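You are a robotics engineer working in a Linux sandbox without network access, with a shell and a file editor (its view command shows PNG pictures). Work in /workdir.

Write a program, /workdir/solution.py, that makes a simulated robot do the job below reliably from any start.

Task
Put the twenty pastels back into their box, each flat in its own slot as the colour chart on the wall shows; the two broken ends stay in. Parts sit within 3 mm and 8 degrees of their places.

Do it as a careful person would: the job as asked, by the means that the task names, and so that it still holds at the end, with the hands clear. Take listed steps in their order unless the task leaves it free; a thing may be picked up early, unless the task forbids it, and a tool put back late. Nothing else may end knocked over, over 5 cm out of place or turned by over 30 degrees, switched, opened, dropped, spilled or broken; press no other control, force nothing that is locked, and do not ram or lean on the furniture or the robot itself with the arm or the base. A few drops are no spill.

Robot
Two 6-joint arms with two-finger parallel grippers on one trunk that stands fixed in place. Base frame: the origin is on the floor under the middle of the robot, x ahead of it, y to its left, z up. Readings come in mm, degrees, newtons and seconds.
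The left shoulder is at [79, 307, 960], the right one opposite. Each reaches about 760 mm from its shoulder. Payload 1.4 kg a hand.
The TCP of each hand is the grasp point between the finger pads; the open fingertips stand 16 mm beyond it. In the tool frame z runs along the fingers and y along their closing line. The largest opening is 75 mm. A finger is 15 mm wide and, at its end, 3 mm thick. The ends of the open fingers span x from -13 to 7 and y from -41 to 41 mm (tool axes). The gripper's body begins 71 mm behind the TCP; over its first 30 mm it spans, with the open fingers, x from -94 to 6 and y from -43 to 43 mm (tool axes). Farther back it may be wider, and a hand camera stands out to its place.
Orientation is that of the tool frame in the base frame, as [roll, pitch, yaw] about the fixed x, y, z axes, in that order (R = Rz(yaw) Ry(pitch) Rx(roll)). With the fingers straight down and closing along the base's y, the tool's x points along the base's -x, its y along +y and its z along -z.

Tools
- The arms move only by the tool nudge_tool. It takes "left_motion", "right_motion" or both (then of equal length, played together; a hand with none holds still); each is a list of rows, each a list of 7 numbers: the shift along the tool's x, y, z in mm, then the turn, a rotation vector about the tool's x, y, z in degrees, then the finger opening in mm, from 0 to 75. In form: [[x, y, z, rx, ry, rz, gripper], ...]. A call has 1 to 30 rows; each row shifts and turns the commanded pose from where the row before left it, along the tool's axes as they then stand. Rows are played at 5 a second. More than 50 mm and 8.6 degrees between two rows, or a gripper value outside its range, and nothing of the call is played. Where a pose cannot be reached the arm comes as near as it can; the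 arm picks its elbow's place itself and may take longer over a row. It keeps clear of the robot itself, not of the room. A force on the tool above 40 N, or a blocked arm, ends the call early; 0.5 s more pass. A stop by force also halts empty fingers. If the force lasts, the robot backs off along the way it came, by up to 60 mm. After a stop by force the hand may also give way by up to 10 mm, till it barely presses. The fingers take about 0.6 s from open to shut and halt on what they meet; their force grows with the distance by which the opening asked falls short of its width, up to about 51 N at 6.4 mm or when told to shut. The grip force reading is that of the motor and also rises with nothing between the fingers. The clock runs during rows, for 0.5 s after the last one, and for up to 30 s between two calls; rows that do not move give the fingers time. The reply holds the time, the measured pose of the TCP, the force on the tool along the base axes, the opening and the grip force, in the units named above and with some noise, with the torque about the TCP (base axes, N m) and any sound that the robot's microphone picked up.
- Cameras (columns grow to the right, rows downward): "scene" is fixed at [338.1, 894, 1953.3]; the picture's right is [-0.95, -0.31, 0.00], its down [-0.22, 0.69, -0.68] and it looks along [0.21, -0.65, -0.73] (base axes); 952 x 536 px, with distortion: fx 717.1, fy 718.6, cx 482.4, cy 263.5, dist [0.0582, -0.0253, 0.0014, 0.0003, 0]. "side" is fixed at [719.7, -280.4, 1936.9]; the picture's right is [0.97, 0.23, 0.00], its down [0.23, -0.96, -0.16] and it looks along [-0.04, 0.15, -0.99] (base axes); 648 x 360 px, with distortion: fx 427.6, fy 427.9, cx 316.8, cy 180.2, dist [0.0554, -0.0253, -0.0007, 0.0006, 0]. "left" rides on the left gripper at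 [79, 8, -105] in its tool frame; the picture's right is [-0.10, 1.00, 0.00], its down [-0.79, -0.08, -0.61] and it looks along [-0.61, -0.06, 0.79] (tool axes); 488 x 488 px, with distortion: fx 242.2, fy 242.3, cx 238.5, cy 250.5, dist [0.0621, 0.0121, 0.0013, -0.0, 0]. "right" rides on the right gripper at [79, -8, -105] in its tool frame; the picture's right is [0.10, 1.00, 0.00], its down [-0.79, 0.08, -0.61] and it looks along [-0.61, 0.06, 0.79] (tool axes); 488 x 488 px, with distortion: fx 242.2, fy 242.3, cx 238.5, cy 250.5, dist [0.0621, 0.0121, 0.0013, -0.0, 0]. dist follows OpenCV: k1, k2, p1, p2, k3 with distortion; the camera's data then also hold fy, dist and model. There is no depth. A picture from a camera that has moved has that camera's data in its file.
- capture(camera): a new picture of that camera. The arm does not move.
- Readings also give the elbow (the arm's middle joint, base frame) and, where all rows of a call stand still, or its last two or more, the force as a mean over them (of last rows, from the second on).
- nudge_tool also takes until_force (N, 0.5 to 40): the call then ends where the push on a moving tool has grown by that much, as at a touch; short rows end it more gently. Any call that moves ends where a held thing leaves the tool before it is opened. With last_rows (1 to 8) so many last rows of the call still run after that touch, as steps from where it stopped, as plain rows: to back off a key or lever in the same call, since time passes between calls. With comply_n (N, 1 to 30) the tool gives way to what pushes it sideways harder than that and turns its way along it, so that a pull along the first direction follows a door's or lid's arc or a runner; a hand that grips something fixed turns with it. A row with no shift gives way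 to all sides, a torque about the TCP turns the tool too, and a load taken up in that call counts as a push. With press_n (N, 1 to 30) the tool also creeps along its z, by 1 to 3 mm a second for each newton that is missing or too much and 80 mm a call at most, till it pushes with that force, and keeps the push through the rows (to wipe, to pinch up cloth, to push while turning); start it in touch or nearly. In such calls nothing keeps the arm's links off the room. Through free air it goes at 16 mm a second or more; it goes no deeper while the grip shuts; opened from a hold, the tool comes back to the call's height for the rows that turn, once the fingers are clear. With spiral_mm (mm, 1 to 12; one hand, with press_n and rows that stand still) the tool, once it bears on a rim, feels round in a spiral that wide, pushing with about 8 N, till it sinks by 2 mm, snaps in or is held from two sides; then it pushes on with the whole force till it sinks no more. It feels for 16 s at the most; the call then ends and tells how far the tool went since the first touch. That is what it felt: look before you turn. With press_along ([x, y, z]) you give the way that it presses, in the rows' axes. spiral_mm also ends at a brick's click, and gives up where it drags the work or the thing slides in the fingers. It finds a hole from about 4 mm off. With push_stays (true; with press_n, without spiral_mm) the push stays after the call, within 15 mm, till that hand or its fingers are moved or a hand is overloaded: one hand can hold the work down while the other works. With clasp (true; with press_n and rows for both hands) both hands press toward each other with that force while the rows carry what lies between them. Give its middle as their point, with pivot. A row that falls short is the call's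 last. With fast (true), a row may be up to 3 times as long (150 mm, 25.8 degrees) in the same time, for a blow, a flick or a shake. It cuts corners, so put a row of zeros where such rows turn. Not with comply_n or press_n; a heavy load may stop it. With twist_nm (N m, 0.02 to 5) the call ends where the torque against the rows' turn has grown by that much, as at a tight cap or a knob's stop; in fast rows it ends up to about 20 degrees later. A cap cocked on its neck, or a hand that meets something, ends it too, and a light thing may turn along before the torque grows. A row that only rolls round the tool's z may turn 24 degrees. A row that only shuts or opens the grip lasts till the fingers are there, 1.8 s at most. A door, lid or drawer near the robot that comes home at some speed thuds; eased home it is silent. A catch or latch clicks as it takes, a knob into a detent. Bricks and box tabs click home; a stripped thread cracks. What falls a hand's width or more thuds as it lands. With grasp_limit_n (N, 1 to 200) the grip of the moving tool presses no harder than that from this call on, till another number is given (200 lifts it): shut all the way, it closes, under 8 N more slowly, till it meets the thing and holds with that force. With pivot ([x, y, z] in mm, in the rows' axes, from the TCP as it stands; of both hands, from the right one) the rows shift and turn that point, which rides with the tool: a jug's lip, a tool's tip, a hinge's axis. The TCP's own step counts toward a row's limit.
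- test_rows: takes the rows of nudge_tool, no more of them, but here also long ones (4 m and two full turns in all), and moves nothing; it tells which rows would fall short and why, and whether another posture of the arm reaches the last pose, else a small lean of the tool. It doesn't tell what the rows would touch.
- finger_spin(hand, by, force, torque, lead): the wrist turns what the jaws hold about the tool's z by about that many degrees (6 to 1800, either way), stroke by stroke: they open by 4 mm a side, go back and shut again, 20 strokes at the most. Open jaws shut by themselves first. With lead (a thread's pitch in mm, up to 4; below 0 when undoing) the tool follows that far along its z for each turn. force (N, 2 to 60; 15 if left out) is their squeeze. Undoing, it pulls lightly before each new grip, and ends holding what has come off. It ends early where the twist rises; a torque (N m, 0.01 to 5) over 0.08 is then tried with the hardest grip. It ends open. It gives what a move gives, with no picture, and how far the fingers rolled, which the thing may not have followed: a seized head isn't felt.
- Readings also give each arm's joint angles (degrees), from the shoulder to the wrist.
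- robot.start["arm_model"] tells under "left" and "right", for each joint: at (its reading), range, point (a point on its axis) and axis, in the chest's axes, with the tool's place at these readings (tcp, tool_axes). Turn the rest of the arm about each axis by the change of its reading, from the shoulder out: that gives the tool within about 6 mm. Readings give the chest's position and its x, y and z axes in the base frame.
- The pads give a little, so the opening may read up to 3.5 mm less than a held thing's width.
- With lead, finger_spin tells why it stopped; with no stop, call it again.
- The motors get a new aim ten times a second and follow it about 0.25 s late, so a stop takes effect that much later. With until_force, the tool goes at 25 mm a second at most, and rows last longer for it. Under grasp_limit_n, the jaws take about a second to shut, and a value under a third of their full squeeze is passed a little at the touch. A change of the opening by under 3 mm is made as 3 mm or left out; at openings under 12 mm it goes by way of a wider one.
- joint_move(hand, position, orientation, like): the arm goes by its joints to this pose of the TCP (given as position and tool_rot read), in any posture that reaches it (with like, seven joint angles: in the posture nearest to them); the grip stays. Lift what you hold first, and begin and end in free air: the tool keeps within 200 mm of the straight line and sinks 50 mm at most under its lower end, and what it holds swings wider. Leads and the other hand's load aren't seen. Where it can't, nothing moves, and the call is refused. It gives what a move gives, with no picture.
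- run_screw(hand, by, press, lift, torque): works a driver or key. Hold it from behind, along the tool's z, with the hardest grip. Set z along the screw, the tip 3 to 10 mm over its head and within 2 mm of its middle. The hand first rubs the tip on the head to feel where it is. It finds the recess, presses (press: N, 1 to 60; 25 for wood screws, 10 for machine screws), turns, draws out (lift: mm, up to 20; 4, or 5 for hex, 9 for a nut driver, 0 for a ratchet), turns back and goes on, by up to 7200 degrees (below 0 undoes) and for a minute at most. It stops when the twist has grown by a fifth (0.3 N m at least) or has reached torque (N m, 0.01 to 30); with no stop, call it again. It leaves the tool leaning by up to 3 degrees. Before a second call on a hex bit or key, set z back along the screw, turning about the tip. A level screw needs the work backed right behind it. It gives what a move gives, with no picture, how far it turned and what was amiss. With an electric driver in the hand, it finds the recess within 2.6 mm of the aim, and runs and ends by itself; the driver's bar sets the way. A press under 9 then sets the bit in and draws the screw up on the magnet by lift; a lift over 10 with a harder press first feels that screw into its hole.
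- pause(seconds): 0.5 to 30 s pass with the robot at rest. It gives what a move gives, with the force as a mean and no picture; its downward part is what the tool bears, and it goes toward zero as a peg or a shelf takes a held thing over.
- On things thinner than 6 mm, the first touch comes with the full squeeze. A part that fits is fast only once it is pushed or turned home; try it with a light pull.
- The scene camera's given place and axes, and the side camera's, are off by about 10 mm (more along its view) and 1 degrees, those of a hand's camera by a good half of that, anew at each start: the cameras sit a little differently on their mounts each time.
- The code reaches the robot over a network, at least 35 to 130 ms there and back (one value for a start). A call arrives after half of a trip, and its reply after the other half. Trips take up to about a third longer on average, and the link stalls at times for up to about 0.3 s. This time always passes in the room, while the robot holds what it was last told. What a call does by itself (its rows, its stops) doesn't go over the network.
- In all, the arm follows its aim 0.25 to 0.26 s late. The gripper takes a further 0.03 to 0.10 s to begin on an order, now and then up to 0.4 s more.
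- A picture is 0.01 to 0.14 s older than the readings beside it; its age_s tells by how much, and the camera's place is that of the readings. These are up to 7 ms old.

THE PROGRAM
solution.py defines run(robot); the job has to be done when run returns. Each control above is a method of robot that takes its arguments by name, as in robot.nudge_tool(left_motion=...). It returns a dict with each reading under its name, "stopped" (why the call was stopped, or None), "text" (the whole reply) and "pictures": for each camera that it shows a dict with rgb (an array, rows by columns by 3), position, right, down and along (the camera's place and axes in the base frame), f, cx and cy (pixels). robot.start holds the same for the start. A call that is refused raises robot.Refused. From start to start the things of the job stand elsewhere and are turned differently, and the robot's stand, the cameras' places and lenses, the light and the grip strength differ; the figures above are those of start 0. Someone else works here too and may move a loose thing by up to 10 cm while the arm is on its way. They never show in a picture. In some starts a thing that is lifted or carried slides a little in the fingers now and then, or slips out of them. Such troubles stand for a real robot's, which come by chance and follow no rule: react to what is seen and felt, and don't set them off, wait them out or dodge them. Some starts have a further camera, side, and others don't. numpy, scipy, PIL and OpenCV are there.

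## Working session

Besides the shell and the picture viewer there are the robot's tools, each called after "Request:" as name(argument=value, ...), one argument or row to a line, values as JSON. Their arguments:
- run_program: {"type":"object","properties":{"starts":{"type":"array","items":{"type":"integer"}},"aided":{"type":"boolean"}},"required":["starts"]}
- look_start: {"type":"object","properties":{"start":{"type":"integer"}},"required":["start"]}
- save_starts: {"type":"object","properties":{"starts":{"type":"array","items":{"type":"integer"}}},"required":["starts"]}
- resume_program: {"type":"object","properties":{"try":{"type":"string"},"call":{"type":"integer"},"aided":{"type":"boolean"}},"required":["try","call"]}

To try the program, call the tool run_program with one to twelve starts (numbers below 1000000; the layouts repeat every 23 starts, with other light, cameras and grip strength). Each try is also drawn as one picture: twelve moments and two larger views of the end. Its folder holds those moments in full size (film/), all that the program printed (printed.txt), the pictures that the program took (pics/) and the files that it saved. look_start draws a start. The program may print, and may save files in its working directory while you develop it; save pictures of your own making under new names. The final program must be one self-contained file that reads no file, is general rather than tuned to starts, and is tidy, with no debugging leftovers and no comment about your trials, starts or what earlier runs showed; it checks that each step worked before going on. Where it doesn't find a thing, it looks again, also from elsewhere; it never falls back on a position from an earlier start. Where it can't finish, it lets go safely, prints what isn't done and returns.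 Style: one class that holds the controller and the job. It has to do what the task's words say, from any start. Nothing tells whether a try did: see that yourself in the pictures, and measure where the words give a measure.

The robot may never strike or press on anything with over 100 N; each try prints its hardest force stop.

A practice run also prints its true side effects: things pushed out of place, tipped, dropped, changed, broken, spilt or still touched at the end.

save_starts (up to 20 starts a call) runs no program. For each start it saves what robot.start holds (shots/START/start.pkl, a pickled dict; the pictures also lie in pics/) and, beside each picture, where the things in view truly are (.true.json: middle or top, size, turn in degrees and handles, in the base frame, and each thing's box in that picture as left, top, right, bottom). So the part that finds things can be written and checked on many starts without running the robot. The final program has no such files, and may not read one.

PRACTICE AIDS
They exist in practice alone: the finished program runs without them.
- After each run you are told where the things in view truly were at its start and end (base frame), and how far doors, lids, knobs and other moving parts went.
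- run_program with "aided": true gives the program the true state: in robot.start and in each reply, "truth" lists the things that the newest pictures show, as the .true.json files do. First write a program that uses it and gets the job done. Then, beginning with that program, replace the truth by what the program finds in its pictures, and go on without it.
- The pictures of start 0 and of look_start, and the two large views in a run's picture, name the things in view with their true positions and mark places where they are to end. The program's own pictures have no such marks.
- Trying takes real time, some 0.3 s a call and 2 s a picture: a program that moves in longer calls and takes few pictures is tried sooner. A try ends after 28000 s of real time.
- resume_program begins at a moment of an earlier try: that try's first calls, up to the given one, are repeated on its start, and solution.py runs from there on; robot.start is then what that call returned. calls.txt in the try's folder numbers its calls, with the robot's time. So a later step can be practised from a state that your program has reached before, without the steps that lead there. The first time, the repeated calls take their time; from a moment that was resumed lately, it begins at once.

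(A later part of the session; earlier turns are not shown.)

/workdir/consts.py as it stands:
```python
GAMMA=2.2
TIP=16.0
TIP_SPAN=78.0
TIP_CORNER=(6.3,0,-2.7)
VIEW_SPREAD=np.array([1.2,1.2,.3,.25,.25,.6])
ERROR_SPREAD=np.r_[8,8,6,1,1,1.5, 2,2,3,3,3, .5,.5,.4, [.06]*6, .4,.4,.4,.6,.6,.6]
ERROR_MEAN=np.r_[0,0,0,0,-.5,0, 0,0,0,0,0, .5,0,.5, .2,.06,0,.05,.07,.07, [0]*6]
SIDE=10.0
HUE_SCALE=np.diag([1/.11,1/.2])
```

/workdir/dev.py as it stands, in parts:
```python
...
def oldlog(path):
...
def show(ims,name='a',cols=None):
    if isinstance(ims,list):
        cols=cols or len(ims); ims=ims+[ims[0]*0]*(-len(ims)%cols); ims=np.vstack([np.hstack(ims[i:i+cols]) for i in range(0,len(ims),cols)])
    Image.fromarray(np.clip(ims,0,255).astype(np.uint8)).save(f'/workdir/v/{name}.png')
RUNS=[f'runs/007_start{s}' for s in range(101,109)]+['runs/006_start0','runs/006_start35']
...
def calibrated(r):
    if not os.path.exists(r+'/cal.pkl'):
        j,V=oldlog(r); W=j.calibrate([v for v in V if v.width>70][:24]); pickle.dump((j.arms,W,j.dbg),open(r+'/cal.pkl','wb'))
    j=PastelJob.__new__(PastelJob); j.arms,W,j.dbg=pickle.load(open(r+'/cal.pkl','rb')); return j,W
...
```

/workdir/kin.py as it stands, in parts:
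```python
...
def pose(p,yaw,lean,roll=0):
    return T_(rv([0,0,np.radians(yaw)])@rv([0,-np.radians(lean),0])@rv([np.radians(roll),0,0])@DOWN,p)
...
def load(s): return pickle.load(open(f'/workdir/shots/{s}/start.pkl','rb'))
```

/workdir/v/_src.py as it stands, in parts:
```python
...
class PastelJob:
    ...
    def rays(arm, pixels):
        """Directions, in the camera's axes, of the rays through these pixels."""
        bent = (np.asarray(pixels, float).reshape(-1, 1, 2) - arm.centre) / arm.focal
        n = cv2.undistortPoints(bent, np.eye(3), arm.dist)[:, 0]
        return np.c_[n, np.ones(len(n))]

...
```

```bash
cd /workdir && cat kin.py exp_base.py e3.py t7.py
```

```text
import numpy as np, pickle, cv2
from scipy.spatial.transform import Rotation as Rot
def rv(v): return cv2.Rodrigues(np.asarray(v,float))[0]
def lg(R): return Rot.from_matrix(R).as_rotvec()
def T_(R,p):
    T=np.eye(4); T[:3,:3]=R; T[:3,3]=p; return T
J=[0,1,3,4,5,6]
class Arm:
    def __init__(s,start,h):
        m=start['arm_model'][h]
        C=np.array(start['chest axes']).T; c=np.array(start['chest position'])
        s.at=np.radians(m['at'])[J]; s.rng=np.radians(m['range'])[J]
        s.pt=np.array(m['point'])[J]@C.T+c; a=np.array(m['axis'])[J]@C.T; s.ax=a/np.linalg.norm(a,axis=1)[:,None]
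        R=Rot.from_matrix(C@np.array(m['tool_axes']).T).as_matrix()
        s.T0=T_(R,C@np.array(m['tcp'])+c)
    def fk(s,q,full=False):
        T=np.eye(4); P=[];A=[]
        for i in range(6):
            P.append(T[:3,:3]@s.pt[i]+T[:3,3]); A.append(T[:3,:3]@s.ax[i])
            R=rv(s.ax[i]*(q[i]-s.at[i])); T=T@T_(R,s.pt[i]-R@s.pt[i])
        T=T@s.T0
        return (T,np.array(P),np.array(A)) if full else T
    def ik(s,G,q=None,n=60):
        q=s.at.copy() if q is None else q.copy()
        for _ in range(n):
            T,P,A=s.fk(q,True)
            e=np.r_[G[:3,3]-T[:3,3],200*lg(G[:3,:3]@T[:3,:3].T)]
            if np.linalg.norm(e)<0.05: break
            Jm=np.vstack([np.cross(A,T[:3,3]-P).T,200*A.T])
            d=Jm.T@np.linalg.solve(Jm@Jm.T+25*np.eye(6),e)
            q=np.clip(q+d*min(1,0.4/np.abs(d).max()),s.rng[:,0],s.rng[:,1])
        return q,np.linalg.norm(e)
DOWN=np.diag([-1.,1,-1])
def pose(p,yaw,lean,roll=0):
    return T_(rv([0,0,np.radians(yaw)])@rv([0,-np.radians(lean),0])@rv([np.radians(roll),0,0])@DOWN,p)
def Kd(c): return np.array([[c['f'],0,c['cx']],[0,c.get('fy',c['f']),c['cy']],[0,0,1.]]),np.array(c.get('dist',np.zeros(5)),float)
def camT(c): return T_(Rot.from_matrix(np.array([c['right'],c['down'],c['along']]).T).as_matrix(),np.array(c['position']))
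def ground(c,uv,z,T=None):
    K,d=Kd(c); T=camT(c) if T is None else T
    n=cv2.undistortPoints(np.array(uv,float).reshape(-1,1,2),K,d).reshape(-1,2)
    r=np.c_[n,np.ones(len(n))]@T[:3,:3].T
    return T[:3,3]+r*((z-T[2,3])/r[:,2])[:,None]
def proj(c,P,T=None):
    K,d=Kd(c); T=camT(c) if T is None else T
    Q=(np.array(P,float).reshape(-1,3)-T[:3,3])@T[:3,:3]
    return cv2.projectPoints(Q,np.zeros(3),np.zeros(3),K,d)[0].reshape(-1,2)
def ortho(c,x0,x1,y0,y1,z,res,T=None,img=None):
    xs=np.arange(x1,x0,-res); ys=np.arange(y1,y0,-res)
    X,Y=np.meshgrid(xs,ys,indexing='ij')
    uv=proj(c,np.c_[X.ravel(),Y.ravel(),np.full(X.size,z)],T).reshape(*X.shape,2).astype(np.float32)
    return cv2.remap(c['rgb'] if img is None else img,uv[...,0],uv[...,1],cv2.INTER_CUBIC)
def load(s): return pickle.load(open(f'/workdir/shots/{s}/start.pkl','rb'))

class X:
    def __init__(s,robot):
        s.r=robot; s.st=robot.start; s.last=robot.start; s.log=[('start',{},robot.start)]
        s.arm={h:Arm(s.st,h) for h in ('left','right')}
        s.C={h:s.meas(h) for h in s.arm}; s.g={h:75 for h in s.arm}
    def meas(s,h,r=None):
        r=r or s.last
        return T_(Rot.from_euler('xyz',r[h+'_tool_rot'],degrees=True).as_matrix(),r[h+'_position'])
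    def call(s,name,**k):
        r=getattr(s.r,name)(**k); s.log.append((name,dict(k,C={h:c.copy() for h,c in s.C.items()}),r))
        if 'left_position' in r: s.last=r
        return r
    def go(s,h,G,g=None,step=30,rstep=6,hold=0,**k):
        g=s.g[h] if g is None else g; s.g[h]=g
        C=s.C[h]; d=G[:3,3]-C[:3,3]; w=lg(C[:3,:3].T@G[:3,:3])
        n=int(max(1,np.ceil(np.linalg.norm(d)/step),np.ceil(np.degrees(np.linalg.norm(w))/rstep)))
        rows=[[*map(float,(C[:3,:3]@rv(w*i/n)).T@d/n),*map(float,np.degrees(w/n)),g] for i in range(n)]+[[0,0,0,0,0,0,g]]*hold
        s.C[h]=G.copy()
        for i in range(0,len(rows),30): r=s.call('nudge_tool',**{h+'_motion':rows[i:i+30]},**k)
        M=s.meas(h)
        print(len(s.log)-1,h,'t',r['time_s'],'cmd',G[:3,3].round(1),'err',(M[:3,3]-G[:3,3]).round(1),np.degrees(lg(M[:3,:3]@G[:3,:3].T)).round(1),'F',r[h+'_wrist_force'],'w',r[h+'_gripper_width'],r[h+'_gripper_force'],r['stopped'],list(r.get('pictures',{})))
        return r
    def cap(s,c): return s.call('capture',camera=c)
    def save(s): pickle.dump(s.log,open('log.pkl','wb'))

SURVEY=[(-16,400,900,100,-10,0),(-16,490,900,100,0,0),(32,490,900,100,-10,0),(32,400,900,100,-10,0),(24,450,900,50,0,0),(22,560,880,0,30,0),(32,450,900,-100,-10,0),(28,460,820,-70,0,12),(0,400,900,-100,-10,0),(8,400,900,-50,-10,0),(-8,400,900,-50,-10,0),(14,440,820,10,0,0)]
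def sp(h,az,r,z,ry,lean,roll):
    s=1 if h=='right' else -1
    a=np.radians(az*s); return pose([60+r*np.cos(a),-300*s+r*np.sin(a),z],(az+ry)*s,lean,roll*s)
def jgo(x,h,G,**k):
    A=x.arm[h]; q0,_=A.ik(x.C[h]); q1,e=A.ik(G); assert e<1,e
    n=int(np.ceil(max(np.abs(q1-q0).max()/np.radians(4.5),1))); jrows(x,h,[q0+(q1-q0)*(i+1)/n for i in range(n)]+[q1]*2)
def jrows(x,h,qs,g=75):
    A=x.arm[h]; rows=[]
    for q in qs:
        G=A.fk(q); D=np.linalg.inv(x.C[h])@G; x.C[h]=G
        n=int(max(1,np.ceil(np.linalg.norm(D[:3,3])/48),np.ceil(np.degrees(np.linalg.norm(lg(D[:3,:3])))/8.4))); w=lg(D[:3,:3])
        rows+=[[*map(float,rv(w*i/n).T@D[:3,3]/n),*map(float,np.degrees(w/n)),g] for i in range(n)]
    for i in range(0,len(rows),30): r=x.call('nudge_tool',**{h+'_motion':rows[i:i+30]})
    if r['stopped']: print(r['stopped'])
    return A.ik(x.meas(h),np.radians(r[h+'_joint angles'])[J])[0]
def dyn(x):
    np.set_printoptions(suppress=True,linewidth=200,formatter={'float':lambda x:f'{x:5.2f}'})
    h='left'; A=x.arm[h]; band=np.radians([.5,1.45,.85,.85,.65,.75])
    jgo(x,h,pose([500,150,830],-90,0)); q=jrows(x,h,[A.ik(x.C[h])[0]]); q=jrows(x,h,[q,q])
    for hold in (1,2):
      for f in (1,1.25,1.5,1.8,2.2):
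        D=[]
        for s in (1,1,1,-1,-1,-1):
            q2=jrows(x,h,[q+s*f*band]*hold+[q]); D.append(np.degrees(q2-q)); q=q2
        print('pulse',hold,f,' | '.join(str(d) for d in np.array(D).T))
    rng=np.random.default_rng(0)
    for n in (2,6):
      for i in range(6):
        G=pose([rng.uniform(380,520),rng.uniform(100,300),810],rng.uniform(-90,60),0); q1,_=A.ik(G)
        q0=q1-np.radians([2,3,-2,2,2,2]); jgo(x,h,A.fk(q0-np.radians([1,1,-1,1,1,1])))
        q=jrows(x,h,[q0+(q1-q0)*(k+1)/n for k in range(n)]+[q1]); q2=jrows(x,h,[q1]*2)
        print('appr',n,np.degrees(q-q1),np.degrees(q2-q), x.last['left_wrist_force'])
def run(robot):
    x=X(robot)
    try:
        jgo(x,'left',sp('left',-30,300,950,0,0,0))
        for h in ('right','left'):
            for p in SURVEY: jgo(x,h,sp(h,*p)); x.cap(h)
            if h=='left' and DYN: dyn(x)
            x.call('nudge_tool',**{h+'_motion':[[0,0,0,0,0,0,20]]*6}); x.cap(h)
            jgo(x,h,sp(h,-30,300,950,0,0,0))
        x.cap('scene')
    finally: x.save()
from sfm import *
from scipy.ndimage import map_coordinates
V=pickle.load(open('sfm17.pkl','rb'))
GAM=float(sys.argv[1]); names='x y yaw pitch w l c zf zb a b H t'.split()
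x0=np.array([638.5,48.6,2.7,20,11,54,31,16,7,104.3,65.2,22.5,1.5])
def label(o,r,x):
    p,w,l,c,zf,zb,a,b,H,t=x[3:]
    at=lambda z:o[:2]+r[:,:2]*((z-o[2])/np.minimum(r[:,2:],-1e-3))
    ins=lambda P,h:(abs(P)<h).all(1)
    sil=np.any([ins(at(z),[a,b]) for z in np.linspace(0,H,13)],0)
    top=ins(at(H),[a,b]); inner=ins(at(H),[a-t,b-t]); P=at(zf); foam=inner&ins(P,[a-t,b-t])
    cen=np.c_[(np.clip(np.floor(P[:,0]/p),-5,4)+.5)*p,np.sign(P[:,1])*c]
    slot=foam&ins(P-cen,[w/2,l/2]); floor=slot&ins(at(zb)-cen,[w/2,l/2])
    return sil*1+top+inner+foam+slot+floor   # 0 table 1 outer 2 rim 3 inner wall 4 foam 5 slot wall 6 floor
def rect(cx,cy,hx,hy,z,nx,ny):
    P=[];D=[]
    for s in(-1,1):
        for f in np.linspace(-1,1,2*ny+1)[1::2]: P.append([cx+s*hx,cy+f*hy,z]); D.append([0,1,0])
        for f in np.linspace(-1,1,2*nx+1)[1::2]: P.append([cx+f*hx,cy+s*hy,z]); D.append([1,0,0])
    return P,D
def edges(x):
    p,w,l,c,zf,zb,a,b,H,t=x[3:]; P=[];D=[];K=[]
    def add(k,*a): q,d=rect(*a); P.extend(q); D.extend(d); K.extend([k]*len(q))
    for i in range(10):
        for s in(-1,1): add(0,(i-4.5)*p,s*c,w/2,l/2,zf,1,5); add(1,(i-4.5)*p,s*c,w/2,l/2,zb,1,5)
    add(2,0,0,a,b,0,16,10); add(3,0,0,a,b,H,16,10); add(4,0,0,a-t,b-t,H,16,10); add(5,0,0,a-t,b-t,zf,16,10)
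    return np.array(P),np.array(D,float),np.array(K)
OK={0:[(4,5)],1:[(6,5)],2:[(0,1)],3:[(0,2)],4:[(2,4),(2,3),(2,5),(2,6)],5:[(4,3)]}
def camb(v,x,d): return np.linalg.inv(T_(rv([0,0,np.radians(x[2])]),[x[0],x[1],760]))@upd(v['T'],d*[1,1,1,.005,.005,.005])
mx=np.percentile([v['c']['rgb'].max(2) for v in V],85,axis=0)
free=cv2.erode((mx>80).astype(np.uint8),np.ones((11,11))); free[330:]=0
def measure(v,x,d,R):
    c=v['c']; T=camb(v,x,d); P,D,K=edges(x); uv=proj(c,P,T); tg=proj(c,P+D,T)-uv; tg/=np.linalg.norm(tg,axis=1)[:,None]; nn=tg[:,::-1]*[1,-1]
    Kk,dd=Kd(c)
    lab=lambda q:label(T[:3,3],np.c_[cv2.undistortPoints(q[:,None],Kk,dd)[:,0],np.ones(len(q))]@T[:3,:3].T,x)
    a,b=lab(uv-.2*nn),lab(uv+.2*nn); a3,b3=lab(uv-2.8*nn),lab(uv+2.8*nn)
    pol=np.array([1 if (bb,aa) in OK[k] else -1 if (aa,bb) in OK[k] else 0 for aa,bb,k in zip(a,b,K)])
    ok=(pol!=0)&(((a==a3)&(b==b3))|(K==3)|(K==4))&(uv>8).all(1)&(uv<480).all(1)&(((P-T[:3,3])@T[:3,2])>30)
    ok[ok]&=free[uv[ok,1].astype(int),uv[ok,0].astype(int)]>0
    I=np.nonzero(ok)[0]; s=np.arange(-R-1,R+1.01,.25); im=(c["rgb"].astype(np.float32)/60)**GAM*60/GAM
    Q=uv[I,None,None]+s[None,:,None,None]*nn[I,None,None]+np.linspace(-3,3,7)[None,None,:,None]*tg[I,None,None]
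    pr=np.stack([map_coordinates(im[...,k],[Q[...,1],Q[...,0]],order=1).mean(2) for k in range(3)],-1)
    Wt=np.array([[1,1,1],[1,1,1],[1,.3,-.5],[1,.3,-.5],[0,0,2],[1,1,-.7]])[K[I]]
    pr=(pr*Wt[:,None]).sum(2)*pol[I,None]; g=(pr[:,8:]-pr[:,:-8]); g=cv2.GaussianBlur(g,(0,0),1.5,sigmaY=1e-3); k=g.argmax(1); good=(k>0)&(k<g.shape[1]-1)&(g.max(1)>8)
    return I[good],uv[I[good]]+s[4:-4][k[good],None]*nn[I[good]],nn[I[good]],K[I[good]]
idx=[24,25,26,27,28,29,30,31,32,33,13,42,37,38,39,40,41,5,9]
x=x0.copy(); Dd=np.zeros((len(idx),6))
for R in (6,5,4,3,3,2,2,2):
    Ms=[measure(V[i],x,d,R) for i,d in zip(idx,Dd)]
    def res(z):
        P=edges(z[:13])[0]; D=z[13:].reshape(-1,6)
        return np.r_[np.concatenate([((proj(V[i]['c'],P[m[0]],camb(V[i],z[:13],d))-m[1])*m[2]).sum(1) for i,d,m in zip(idx,D,Ms)]),D.ravel()*(1 if R<4 else 5),(z[3:13]-x[3:13])*(3 if R>4 else .3)]
    z=least_squares(res,np.r_[x,Dd.ravel()],loss='cauchy',f_scale=R/5,max_nfev=8).x; x=z[:13]; Dd=z[13:].reshape(-1,6)
    print(R,sum(len(m[0]) for m in Ms),np.median(abs(res(z))).round(2),x)
print(names); print(Dd.std(0),Dd.mean(0))
out=[]
for a in (1,4,7,12):
    v=V[idx[a]]; im=cv2.resize((255*(v['c']['rgb'][:300]/255)**.55).astype(np.uint8),None,fx=2,fy=2,interpolation=cv2.INTER_CUBIC)
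    for p in proj(v['c'],edges(x)[0][Ms[a][0]],camb(v,x,Dd[a])): cv2.circle(im,tuple(np.round((p+.5)*2-.5).astype(int)),1,(255,0,0),-1)
    out.append(im)
Image.fromarray(np.vstack([np.hstack(out[:2]),np.hstack(out[2:])])).save('v/a.png')
out=[]
for i in (40,39,38,31,25):
    a=idx.index(i); T=camb(V[i],x,Dd[a]); g=(255*(V[i]['c']['rgb']/255.)**0.5).astype(np.uint8)
    im=ortho(V[i]['c'],-110,10,-75,75,x[7],0.25,T,g)
    for y in range(-70,71,10): cv2.line(im,(int((75-y)*4),0),(int((75-y)*4),480 if y in(0,) else 20),(255,255,0))
    out.append(im)
    if i in (40,39,38):
        lin=((V[i]['c']['rgb']/255.)**2.2).sum(2).astype(np.float32); o=ortho(V[i]['c'],-110,110,-75,75,x[7],0.1,T,lin)
        for u in ((-30,-10,10) if i==40 else (-70,-50,-30)):
            k=int((110-u)*10); pr=o[k-25:k+25].mean(0); gr=cv2.GaussianBlur(np.gradient(pr)[None],(0,0),5)[0]; ys=75-np.arange(len(pr))*.1
            f=lambda lo,hi,s:ys[(ys>lo)&(ys<hi)][(s*gr[(ys>lo)&(ys<hi)]).argmax()]
            j=int((75-30)*10) if i!=40 else 900; pr2=o[:,j-80:j+80].mean(1); g2=cv2.GaussianBlur(np.gradient(pr2)[None],(0,0),5)[0]; us=110-np.arange(len(pr2))*.1
            f2=lambda lo,hi,s:us[(us>lo)&(us<hi)][(s*g2[(us>lo)&(us<hi)]).argmax()]
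            print(i,u,np.array([f(54,62,-1),f(0,9,1),f(-9,0,-1),f(-62,-54,1)]),'width %.2f'%(f2(u,u+9,-1)-f2(u-9,u,1)))
out.append(out[0]*0)
Image.fromarray(np.vstack([np.hstack(out[:3]),np.hstack(out[3:])])).save('v/a.png')
```

View /workdir/start0/pics/000_scene.png

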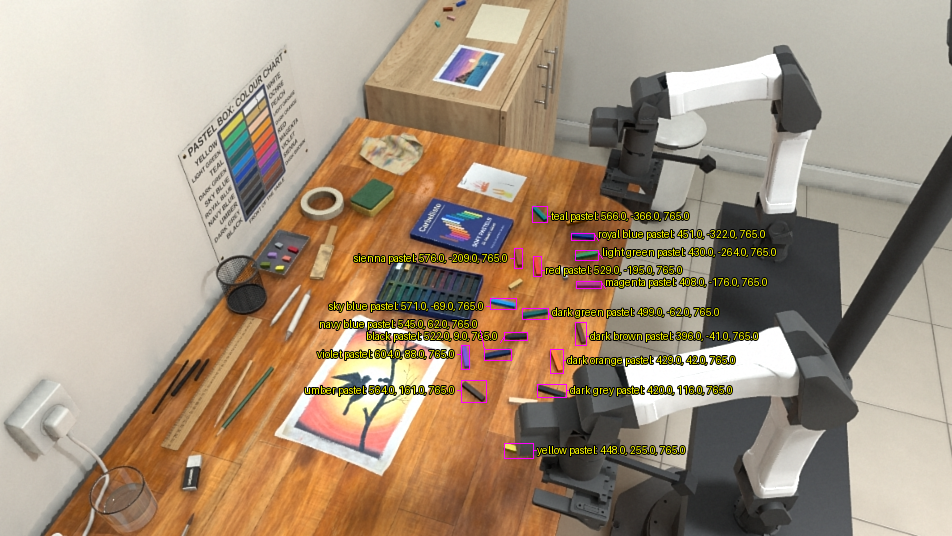

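```bash
cd /workdir && cat t28.py t29.py && ls runs runs/007_start101 && cat > t30.py <<'EOF'
from dev import *
j,W=calibrated(RUNS[int(sys.argv[1])])
show([v.rgb for v in W[:12]],cols=4)
print([ (v.arm.hand) for v in W])
EOF
python3 t30.py 0
```

```text
from dev import *
out={}
for r in RUNS:
    j,W=calibrated(r); prep(j,W); t=time.time(); P=j.gather(W); T=truth_of(W)
    s=f'{r} {time.time()-t:.0f}s {len(P)} '+' '.join(f'{p.count}' for p in P)
    if T:
        X=np.array([p.pose[:2,3] for p in P]); Y=np.array([t['centre'][:2] for t in T.values()]); k=np.linalg.norm(Y[:,None]-X,axis=2).argmin(1)
        M=similarity(X[k],Y); X2=X@M[:,:2].T+M[:,2]; k=np.linalg.norm(Y[:,None]-X2,axis=2).argmin(1); e=np.linalg.norm(X2[k]-Y,axis=1)
        for n,i in zip(T,k): P[i].name=n
        s+=f' | scale {np.hypot(*M[0,:2]):.4f} err {e.mean():.2f} {e.max():.2f} dL {np.mean([P[i].length-t["size"][0] for i,t in zip(k,T.values())]):.1f}'
    print(s,[a.wood.round(2).tolist() for a in j.arms]); out[r]=P
    print('    ',[(p.pose[:2,3].round().tolist(),p.count) for p in P if p.count<3])
pickle.dump(out,open('past.pkl','wb'))
from dev import *
j,W=calibrated(sys.argv[1]); prep(j,W); out=[]
for i in map(int,sys.argv[2:]):
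    v=W[i]; im=cv2.resize(v.rgb[:340],None,fx=1.3,fy=1.3)
    for pose,L in j.blobs(v):
        c=j.top_colour(v,pose,L); s=c is not None and j.fit_pastel(v,pose,L-3,c,(5,5,0,0,0,8),10)
        if s: cv2.putText(im,f'{s.misfit:.2f} {s.length:.0f}',outline(im,j,v,s.pose,s.length,1.3),0,.45,(255,255,255))
        else: outline(im,j,v,pose,L,1.3,(255,0,0))
    out.append(im)
show(out,cols=3)
runs:
003_start17
004_start17
005_start0
005_start35
006_start0
006_start35
007_start101
007_start102
007_start103
007_start104
007_start105
007_start106
007_start107
007_start108

runs/007_start101:
cal.pkl
calls.txt
err.pkl
film
film.png
log.pkl
match.pkl
pics
printed.txt
solution.py
['right', 'right', 'right', 'right', 'right', 'right', 'right', 'right', 'right', 'right', 'right', 'right', 'left', 'left', 'left', 'left', 'left', 'left', 'left', 'left', 'left', 'left', 'left', 'left']
```

View /workdir/v/a.png

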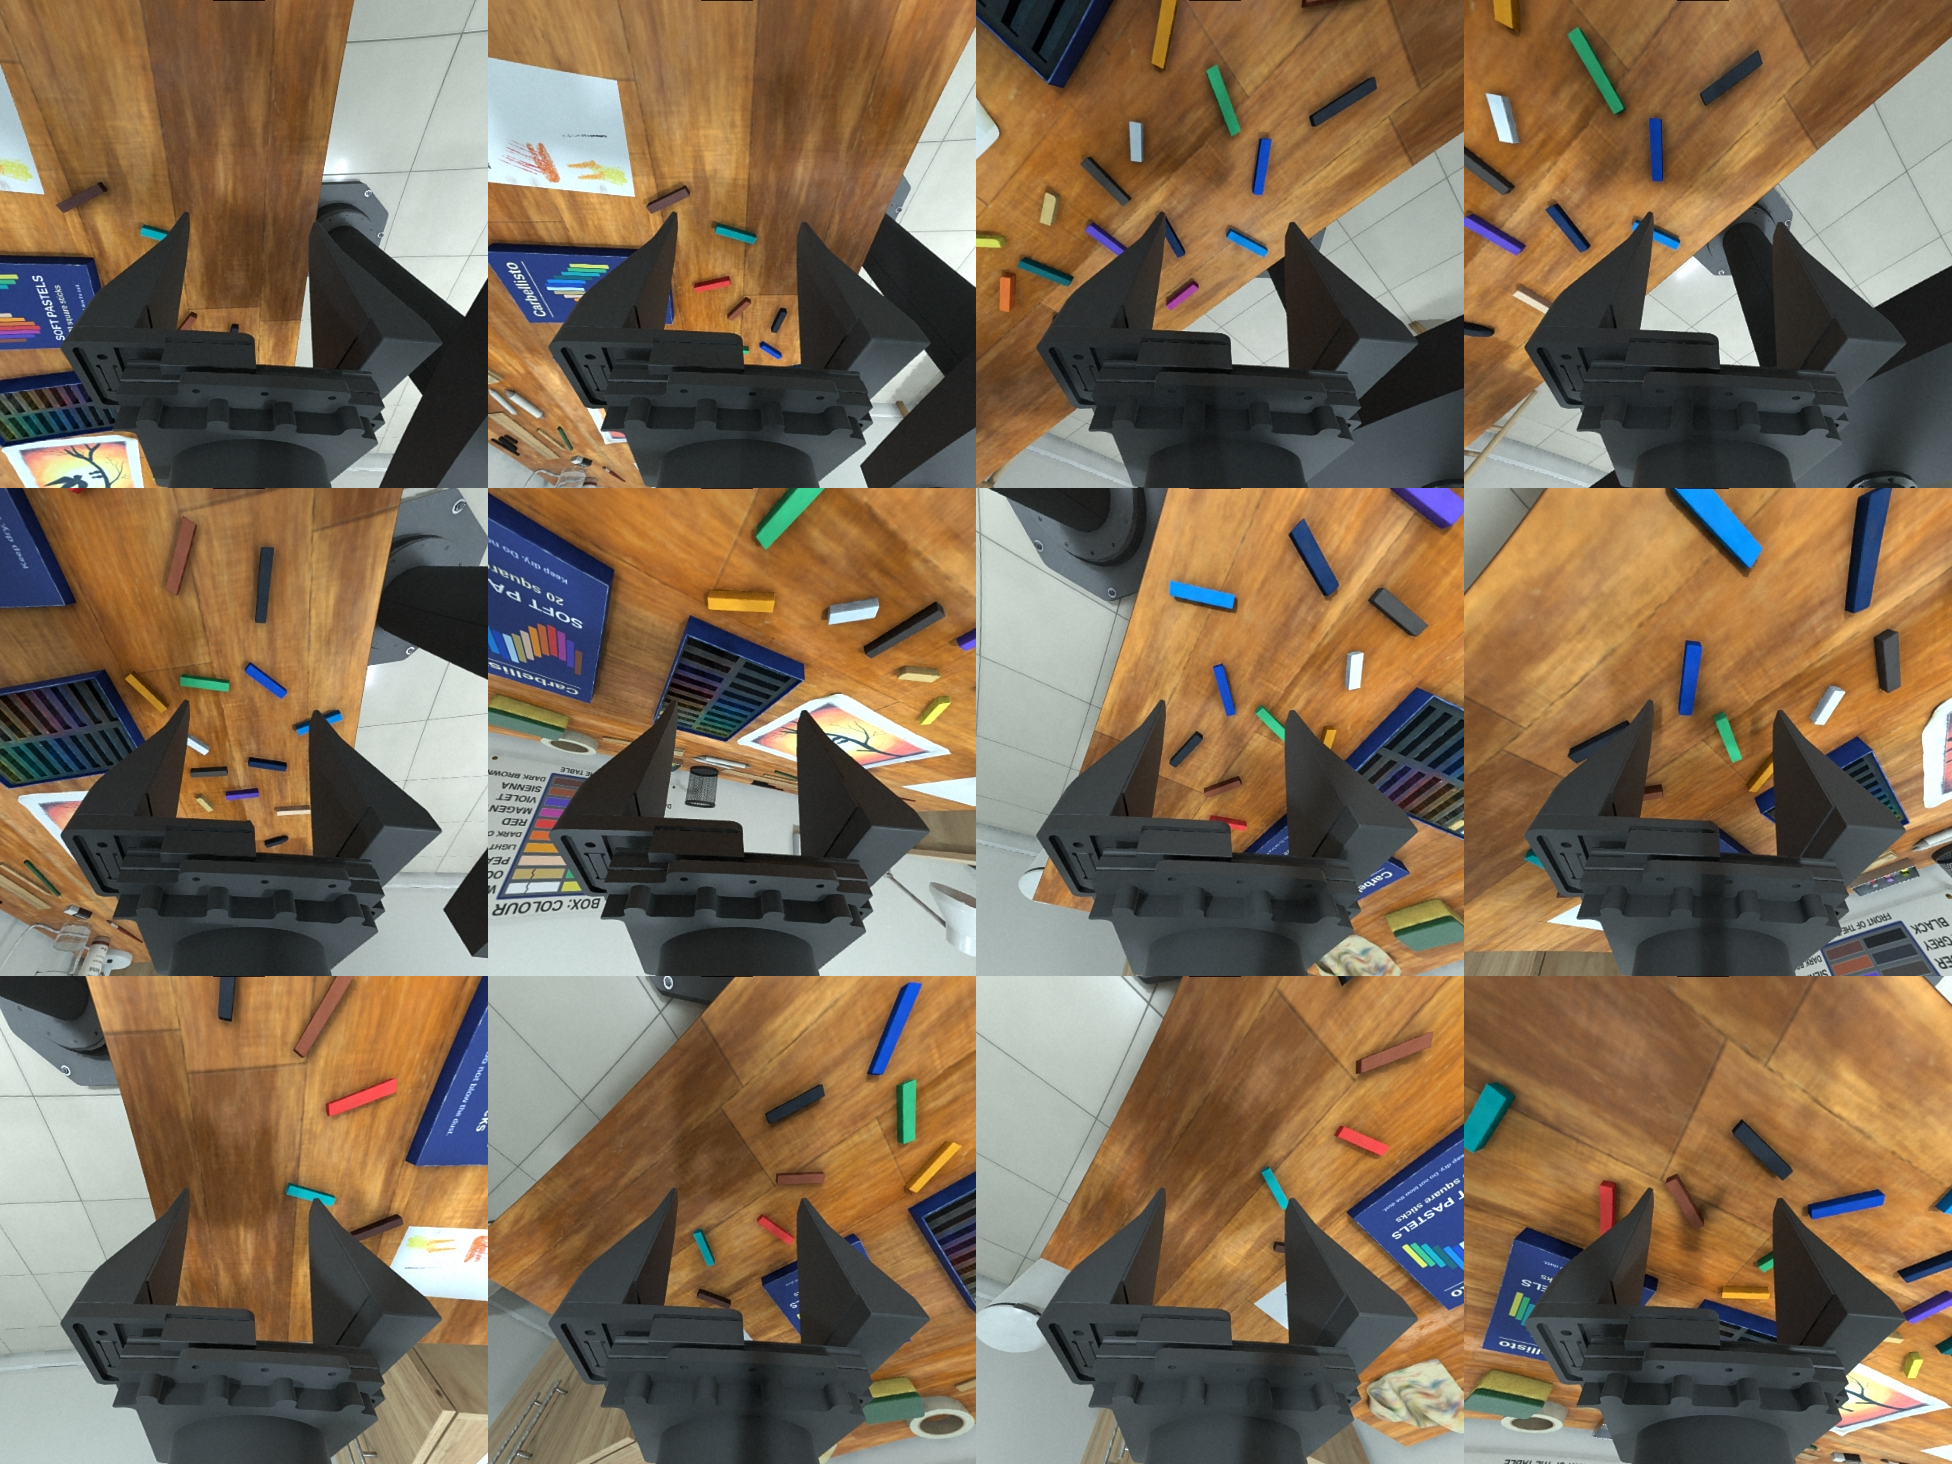

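```bash
cd /workdir && cat > t31.py <<'EOF'
from dev import *
D=pickle.load(open('past.pkl','rb'))
N={}
for r,P in D.items():
    for p in P:
        if hasattr(p,'name'): N.setdefault(p.name,[]).append(np.r_[p.colour,p.length])
for n,c in N.items(): print(f'{n:12s}',len(c),np.median(c,0),np.std(c,0))
for r,P in D.items():
    print(r)
    for p in P:
        if not hasattr(p,'name') and '007' in r: print('   ',p.count,p.pose[:2,3],p.colour,round(p.length),[round(s.misfit,2) for s in p.all[:4]])
EOF
python3 t31.py
```

```text
sky blue     8 [ -2.29  -1.03  -0.25  51.35] [  0.60   0.12   0.22   4.06]
black        7 [ -0.51  -0.69  -0.74  40.02] [  0.01   0.01   0.10   1.35]
violet       8 [ -0.21  -1.45  -0.01  51.29] [  0.01   0.01   0.04   0.54]
light green  8 [ -1.48  -0.20   0.05  52.52] [  0.02   0.02   0.12   0.42]
dark grey    8 [ -0.52  -0.69  -0.59  51.13] [  0.01   0.01   0.10   0.50]
royal blue   8 [ -1.46  -1.43  -0.38  51.03] [  0.04   0.01   0.09   0.89]
umber        8 [ -0.37  -0.54  -0.41  51.11] [  0.01   0.01   0.13   0.34]
navy blue    8 [ -0.84  -1.04  -0.52  50.62] [  0.03   0.01   0.16   0.65]
sienna       8 [  0.12  -0.29  -0.11  47.97] [  0.01   0.01   0.05   1.12]
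magenta      8 [  0.49  -1.32   0.19  51.59] [  0.02   0.01   0.21   0.27]
dark orange  8 [  0.24   0.13   0.09  52.98] [  0.03   0.01   0.09   1.09]
dark green   8 [ -1.65  -0.61  -0.53  52.87] [  0.03   0.01   0.08   0.82]
red          8 [  0.74  -0.53  -0.02  52.56] [  0.03   0.01   0.10   0.37]
dark brown   8 [ -0.08  -0.50  -0.34  48.30] [  0.01   0.01   0.08   1.83]
yellow       7 [ -0.39   0.32   0.32  54.46] [  0.01   0.03   0.14   0.53]
teal         8 [ -2.70  -0.60  -0.33  48.73] [  0.08   0.01   0.15   0.84]
runs/007_start101
    5 [438.20 143.37] [ -0.29  -0.40   0.51] 55 [np.float64(0.06), np.float64(0.04), np.float64(0.01), np.float64(0.01)]
    9 [558.72 -11.00] [ -0.51  -0.59   0.71] 34 [np.float64(0.03), np.float64(0.07), np.float64(0.04), np.float64(0.03)]
    1 [602.08  56.07] [  0.11   0.38  -0.06] 51 [np.float64(0.25)]
    5 [578.36 104.46] [ -0.29  -0.13   0.37] 33 [np.float64(0.01), np.float64(0.01), np.float64(0.01), np.float64(0.07)]
    2 [594.99 -95.04] [ -0.05   0.62   0.15] 48 [np.float64(0.07), np.float64(0.3)]
runs/007_start102
    4 [430.58 219.28] [ -0.49  -0.59   0.65] 35 [np.float64(0.1), np.float64(0.07), np.float64(0.05), np.float64(0.02)]
    4 [361.26  76.45] [ -0.08   0.55   0.17] 52 [np.float64(0.07), np.float64(0.02), np.float64(0.26), np.float64(0.04)]
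    1 [315.56 460.36] [ -0.19  -0.38   0.37] 28 [np.float64(0.11)]
    1 [330.18 357.13] [ -0.40  -0.43   0.65] 50 [np.float64(0.02)]
    3 [282.39 -34.98] [ -0.28  -0.15   0.51] 28 [np.float64(0.03), np.float64(0.24), np.float64(0.07)]
runs/007_start103
    4 [523.08  77.26] [ -0.06   0.66   0.08] 53 [np.float64(0.12), np.float64(0.07), np.float64(0.1), np.float64(0.1)]
    4 [376.12   9.76] [ -0.30  -0.41   0.64] 53 [np.float64(0.03), np.float64(0.04), np.float64(0.02), np.float64(0.02)]
    3 [373.27 -352.28] [ -0.51  -0.60   0.70] 34 [np.float64(0.14), np.float64(0.06), np.float64(0.02)]
    6 [523.63 208.34] [ -0.25  -0.11   0.31] 34 [np.float64(0.02), np.float64(0.17), np.float64(0.02), np.float64(0.03)]
    1 [471.19 -70.59] [  0.07   0.29  -0.05] 35 [np.float64(0.24)]
runs/007_start104
    7 [451.94 -240.91] [ -0.28  -0.42   0.47] 53 [np.float64(0.1), np.float64(0.02), np.float64(0.05), np.float64(0.1)]
    6 [396.95 -229.96] [ -0.01   0.68  -0.15] 52 [np.float64(0.14), np.float64(0.05), np.float64(0.01), np.float64(0.07)]
    5 [506.12 -240.34] [ -0.49  -0.60   0.66] 34 [np.float64(0.05), np.float64(0.04), np.float64(0.05), np.float64(0.02)]
    4 [563.82 -194.61] [ -0.28  -0.17   0.47] 33 [np.float64(0.02), np.float64(0.01), np.float64(0.03), np.float64(0.05)]
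runs/007_start105
    6 [543.42 -42.35] [ -0.49  -0.62   0.74] 33 [np.float64(0.04), np.float64(0.05), np.float64(0.01), np.float64(0.01)]
    2 [525.67 -103.16] [ -0.05   0.70   0.12] 51 [np.float64(0.01), np.float64(0.21)]
    7 [480.41  88.11] [ -0.28  -0.42   0.57] 53 [np.float64(0.02), np.float64(0.01), np.float64(0.02), np.float64(0.02)]
    3 [356.20 -228.26] [ -0.29  -0.13   0.38] 34 [np.float64(0.05), np.float64(0.02), np.float64(0.03)]
runs/007_start106
    6 [455.83 -221.18] [ -0.27  -0.14   0.41] 35 [np.float64(0.05), np.float64(0.03), np.float64(0.08), np.float64(0.03)]
    4 [560.28 -57.82] [ -0.08   0.53   0.14] 46 [np.float64(0.02), np.float64(0.02), np.float64(0.08), np.float64(0.18)]
    3 [542.58 229.52] [ -0.36  -0.43   0.66] 54 [np.float64(0.01), np.float64(0.02), np.float64(0.02)]
    6 [581.61 -132.55] [ -0.47  -0.59   0.73] 34 [np.float64(0.01), np.float64(0.01), np.float64(0.02), np.float64(0.05)]
runs/007_start107
    5 [420.57  47.52] [ -0.30  -0.15   0.43] 35 [np.float64(0.02), np.float64(0.01), np.float64(0.02), np.float64(0.02)]
    7 [440.25 -36.96] [ -0.52  -0.62   0.83] 34 [np.float64(0.05), np.float64(0.03), np.float64(0.02), np.float64(0.01)]
    4 [356.25 -171.79] [ -0.05   0.68   0.21] 53 [np.float64(0.03), np.float64(0.02), np.float64(0.03), np.float64(0.13)]
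    2 [353.56 190.24] [ -0.30  -0.41   0.62] 51 [np.float64(0.05), np.float64(0.03)]
    1 [495.38 186.46] [  0.11   0.31  -0.90] 26 [np.float64(0.22)]
    1 [465.90  31.74] [  0.09   0.34  -0.30] 40 [np.float64(0.26)]
    1 [463.99 301.24] [  0.46  -1.33   0.26] 26 [np.float64(0.07)]
runs/007_start108
    5 [471.70 -176.24] [ -0.26  -0.13   0.30] 34 [np.float64(0.03), np.float64(0.04), np.float64(0.04), np.float64(0.12)]
    4 [351.60 -62.24] [ -0.06   0.63   0.14] 51 [np.float64(0.03), np.float64(0.02), np.float64(0.13), np.float64(0.15)]
    4 [329.76  83.26] [ -0.30  -0.41   0.61] 53 [np.float64(0.03), np.float64(0.02), np.float64(0.06), np.float64(0.14)]
    4 [289.20  11.26] [ -0.48  -0.58   0.67] 33 [np.float64(0.03), np.float64(0.07), np.float64(0.04), np.float64(0.02)]
runs/006_start0
runs/006_start35
```

```bash
cd /workdir && cat > t32.py <<'EOF'
from dev import *
j,V=oldlog(RUNS[0])
V=[v for v in V if v.arm.hand=='right']
a,b=V[11],V[12]; print(a.width,b.width, a.arm.eye)
out=[]
for v in (a,b):
    im=cv2.resize((255*(v.rgb[190:400,50:450]/255)**.6).astype(np.uint8),None,fx=4,fy=4,interpolation=cv2.INTER_CUBIC)
    for x in range(50,450,50): cv2.putText(im,str(x),((x-50)*4,12),0,.5,(255,255,255)); cv2.line(im,((x-50)*4+2,0),((x-50)*4+2,30),(255,255,255))
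    for y in range(200,400,25): cv2.putText(im,str(y),(0,(y-190)*4),0,.5,(255,255,255)); cv2.line(im,(0,(y-190)*4+2),(50,(y-190)*4+2),(255,255,255))
    out.append(im)
show(out,cols=1)
pickle.dump((a.arm,a.rgb,b.rgb),open('v/fing.pkl','wb'))
EOF
python3 t32.py
```

```text
75.0 20.4 [[  0.09  -0.79  -0.61  77.57]
 [  1.00   0.07   0.06 -14.94]
 [ -0.00  -0.61   0.79 -129.31]
 [  0.00   0.00   0.00   1.00]]
```

View /workdir/v/a.png

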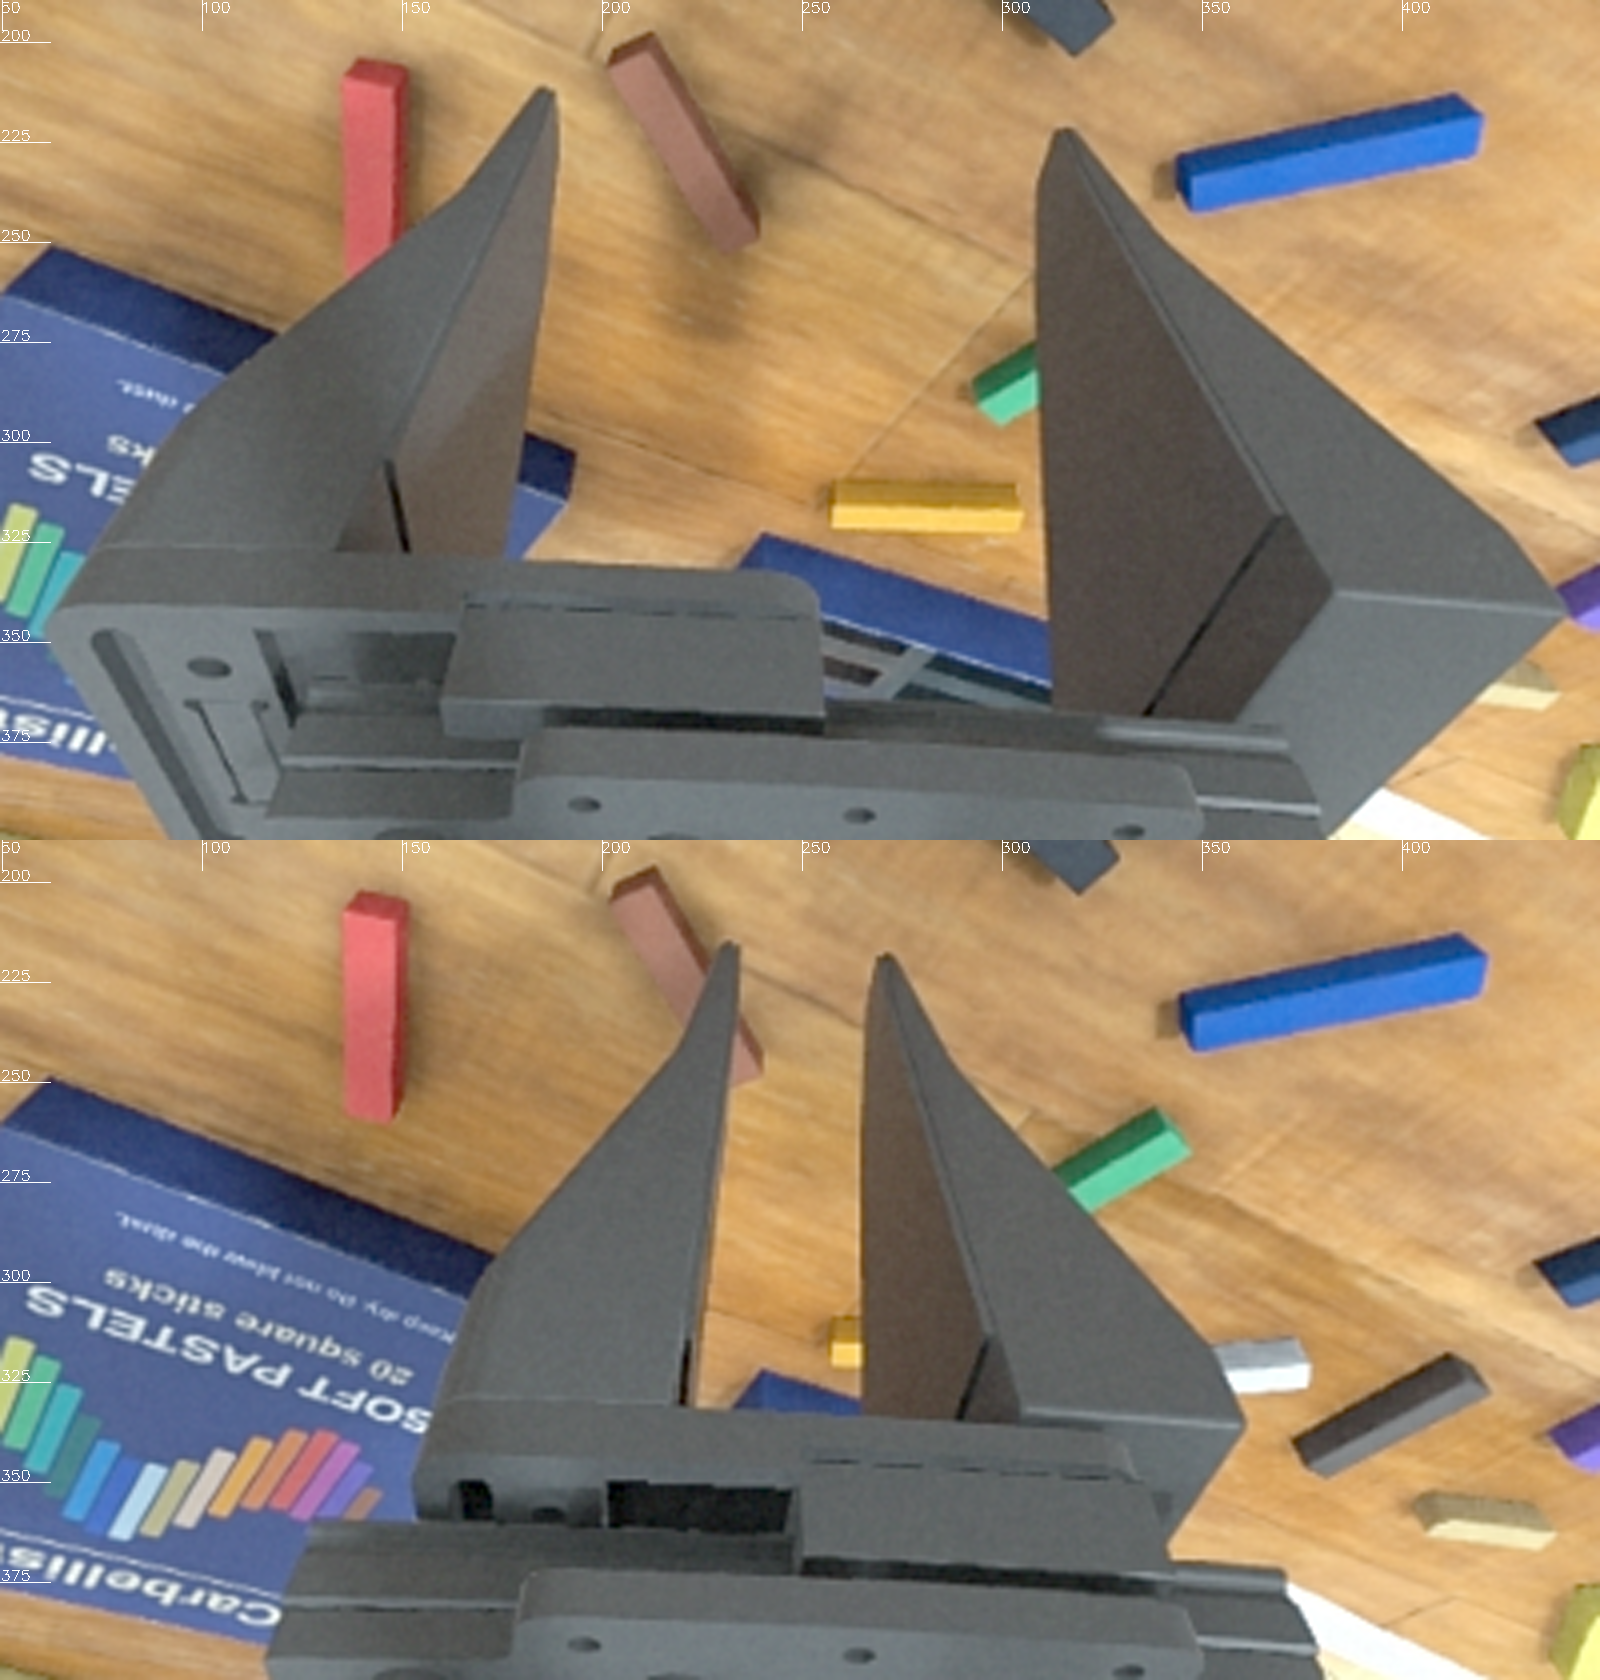

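```bash
cd /workdir && cat > t33.py <<'EOF'
from dev import *
arm,a,b=pickle.load(open('v/fing.pkl','rb'))
def ray(p): return arm.eye[:3,:3]@PastelJob.rays(arm,[(50+p[0]/4-.5,190+p[1]/4-.5)])[0]
o=arm.eye[:3,3]
for s,p,q in [(1,(1075,130),(892,115)),(1,(1165,245),(950,220)),(1,(1505,522),(1215,505)),(1,(1565,608),(1245,582)),(1,(1335,592),(1022,570)),(1,(1037,185),(866,170)),(1,(1285,515),(990,498)),(-1,(462,190),(676,212)),(-1,(185,415),(482,432)),(-1,(55,615),(413,638)),(-1,(537,88),(722,104))]:
    d=np.array([0,s*27.3,0]); t=np.linalg.lstsq(np.c_[ray(p),-ray(q)],d,rcond=None)[0]; P=o+t[0]*ray(p); print(s,P-[0,s*37.5,0], np.linalg.norm(np.c_[ray(p),-ray(q)]@t-d).round(2))
for p in [(1037,185),(1040,300),(1046,500),(1052,712),(1060,132),(1200,380),(1335,592)]:
    r=ray(p); print(o+r*(37.5-o[1])/r[1])
for p in [(558,150),(545,300),(505,550),(550,92),(460,310)]:
    r=ray(p); print(o+r*(-37.5-o[1])/r[1])
EOF
python3 t33.py
```

```text
1 [  7.34   1.92  -5.12] 0.16
1 [  7.49   5.88 -32.57] 1.18
1 [  5.15  25.69 -69.95] 0.51
1 [  5.65  24.53 -79.05] 0.02
1 [  5.59   4.92 -79.34] 0.04
1 [ -4.79   0.33  -1.98] 0.36
1 [  6.87   3.20 -72.55] 0.32
-1 [  3.85  -7.84 -26.67] 0.82
-1 [  2.88 -24.37 -64.88] 0.31
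-1 [  1.21 -25.48 -84.07] 1.21
-1 [  5.39  -2.62  -1.78] 0.14
[ -4.27  37.50  -2.79]
[-15.39  37.50 -17.52]
[-33.15  37.50 -40.77]
[-50.41  37.50 -62.12]
[  6.59  37.50  -4.72]
[  9.26  37.50 -58.14]
[ 11.77  37.50 -83.63]
[ -5.38 -37.50  -1.39]
[-22.26 -37.50 -17.35]
[-36.71 -37.50 -51.15]
[  7.27 -37.50  -5.92]
[ 12.10 -37.50 -58.12]
```

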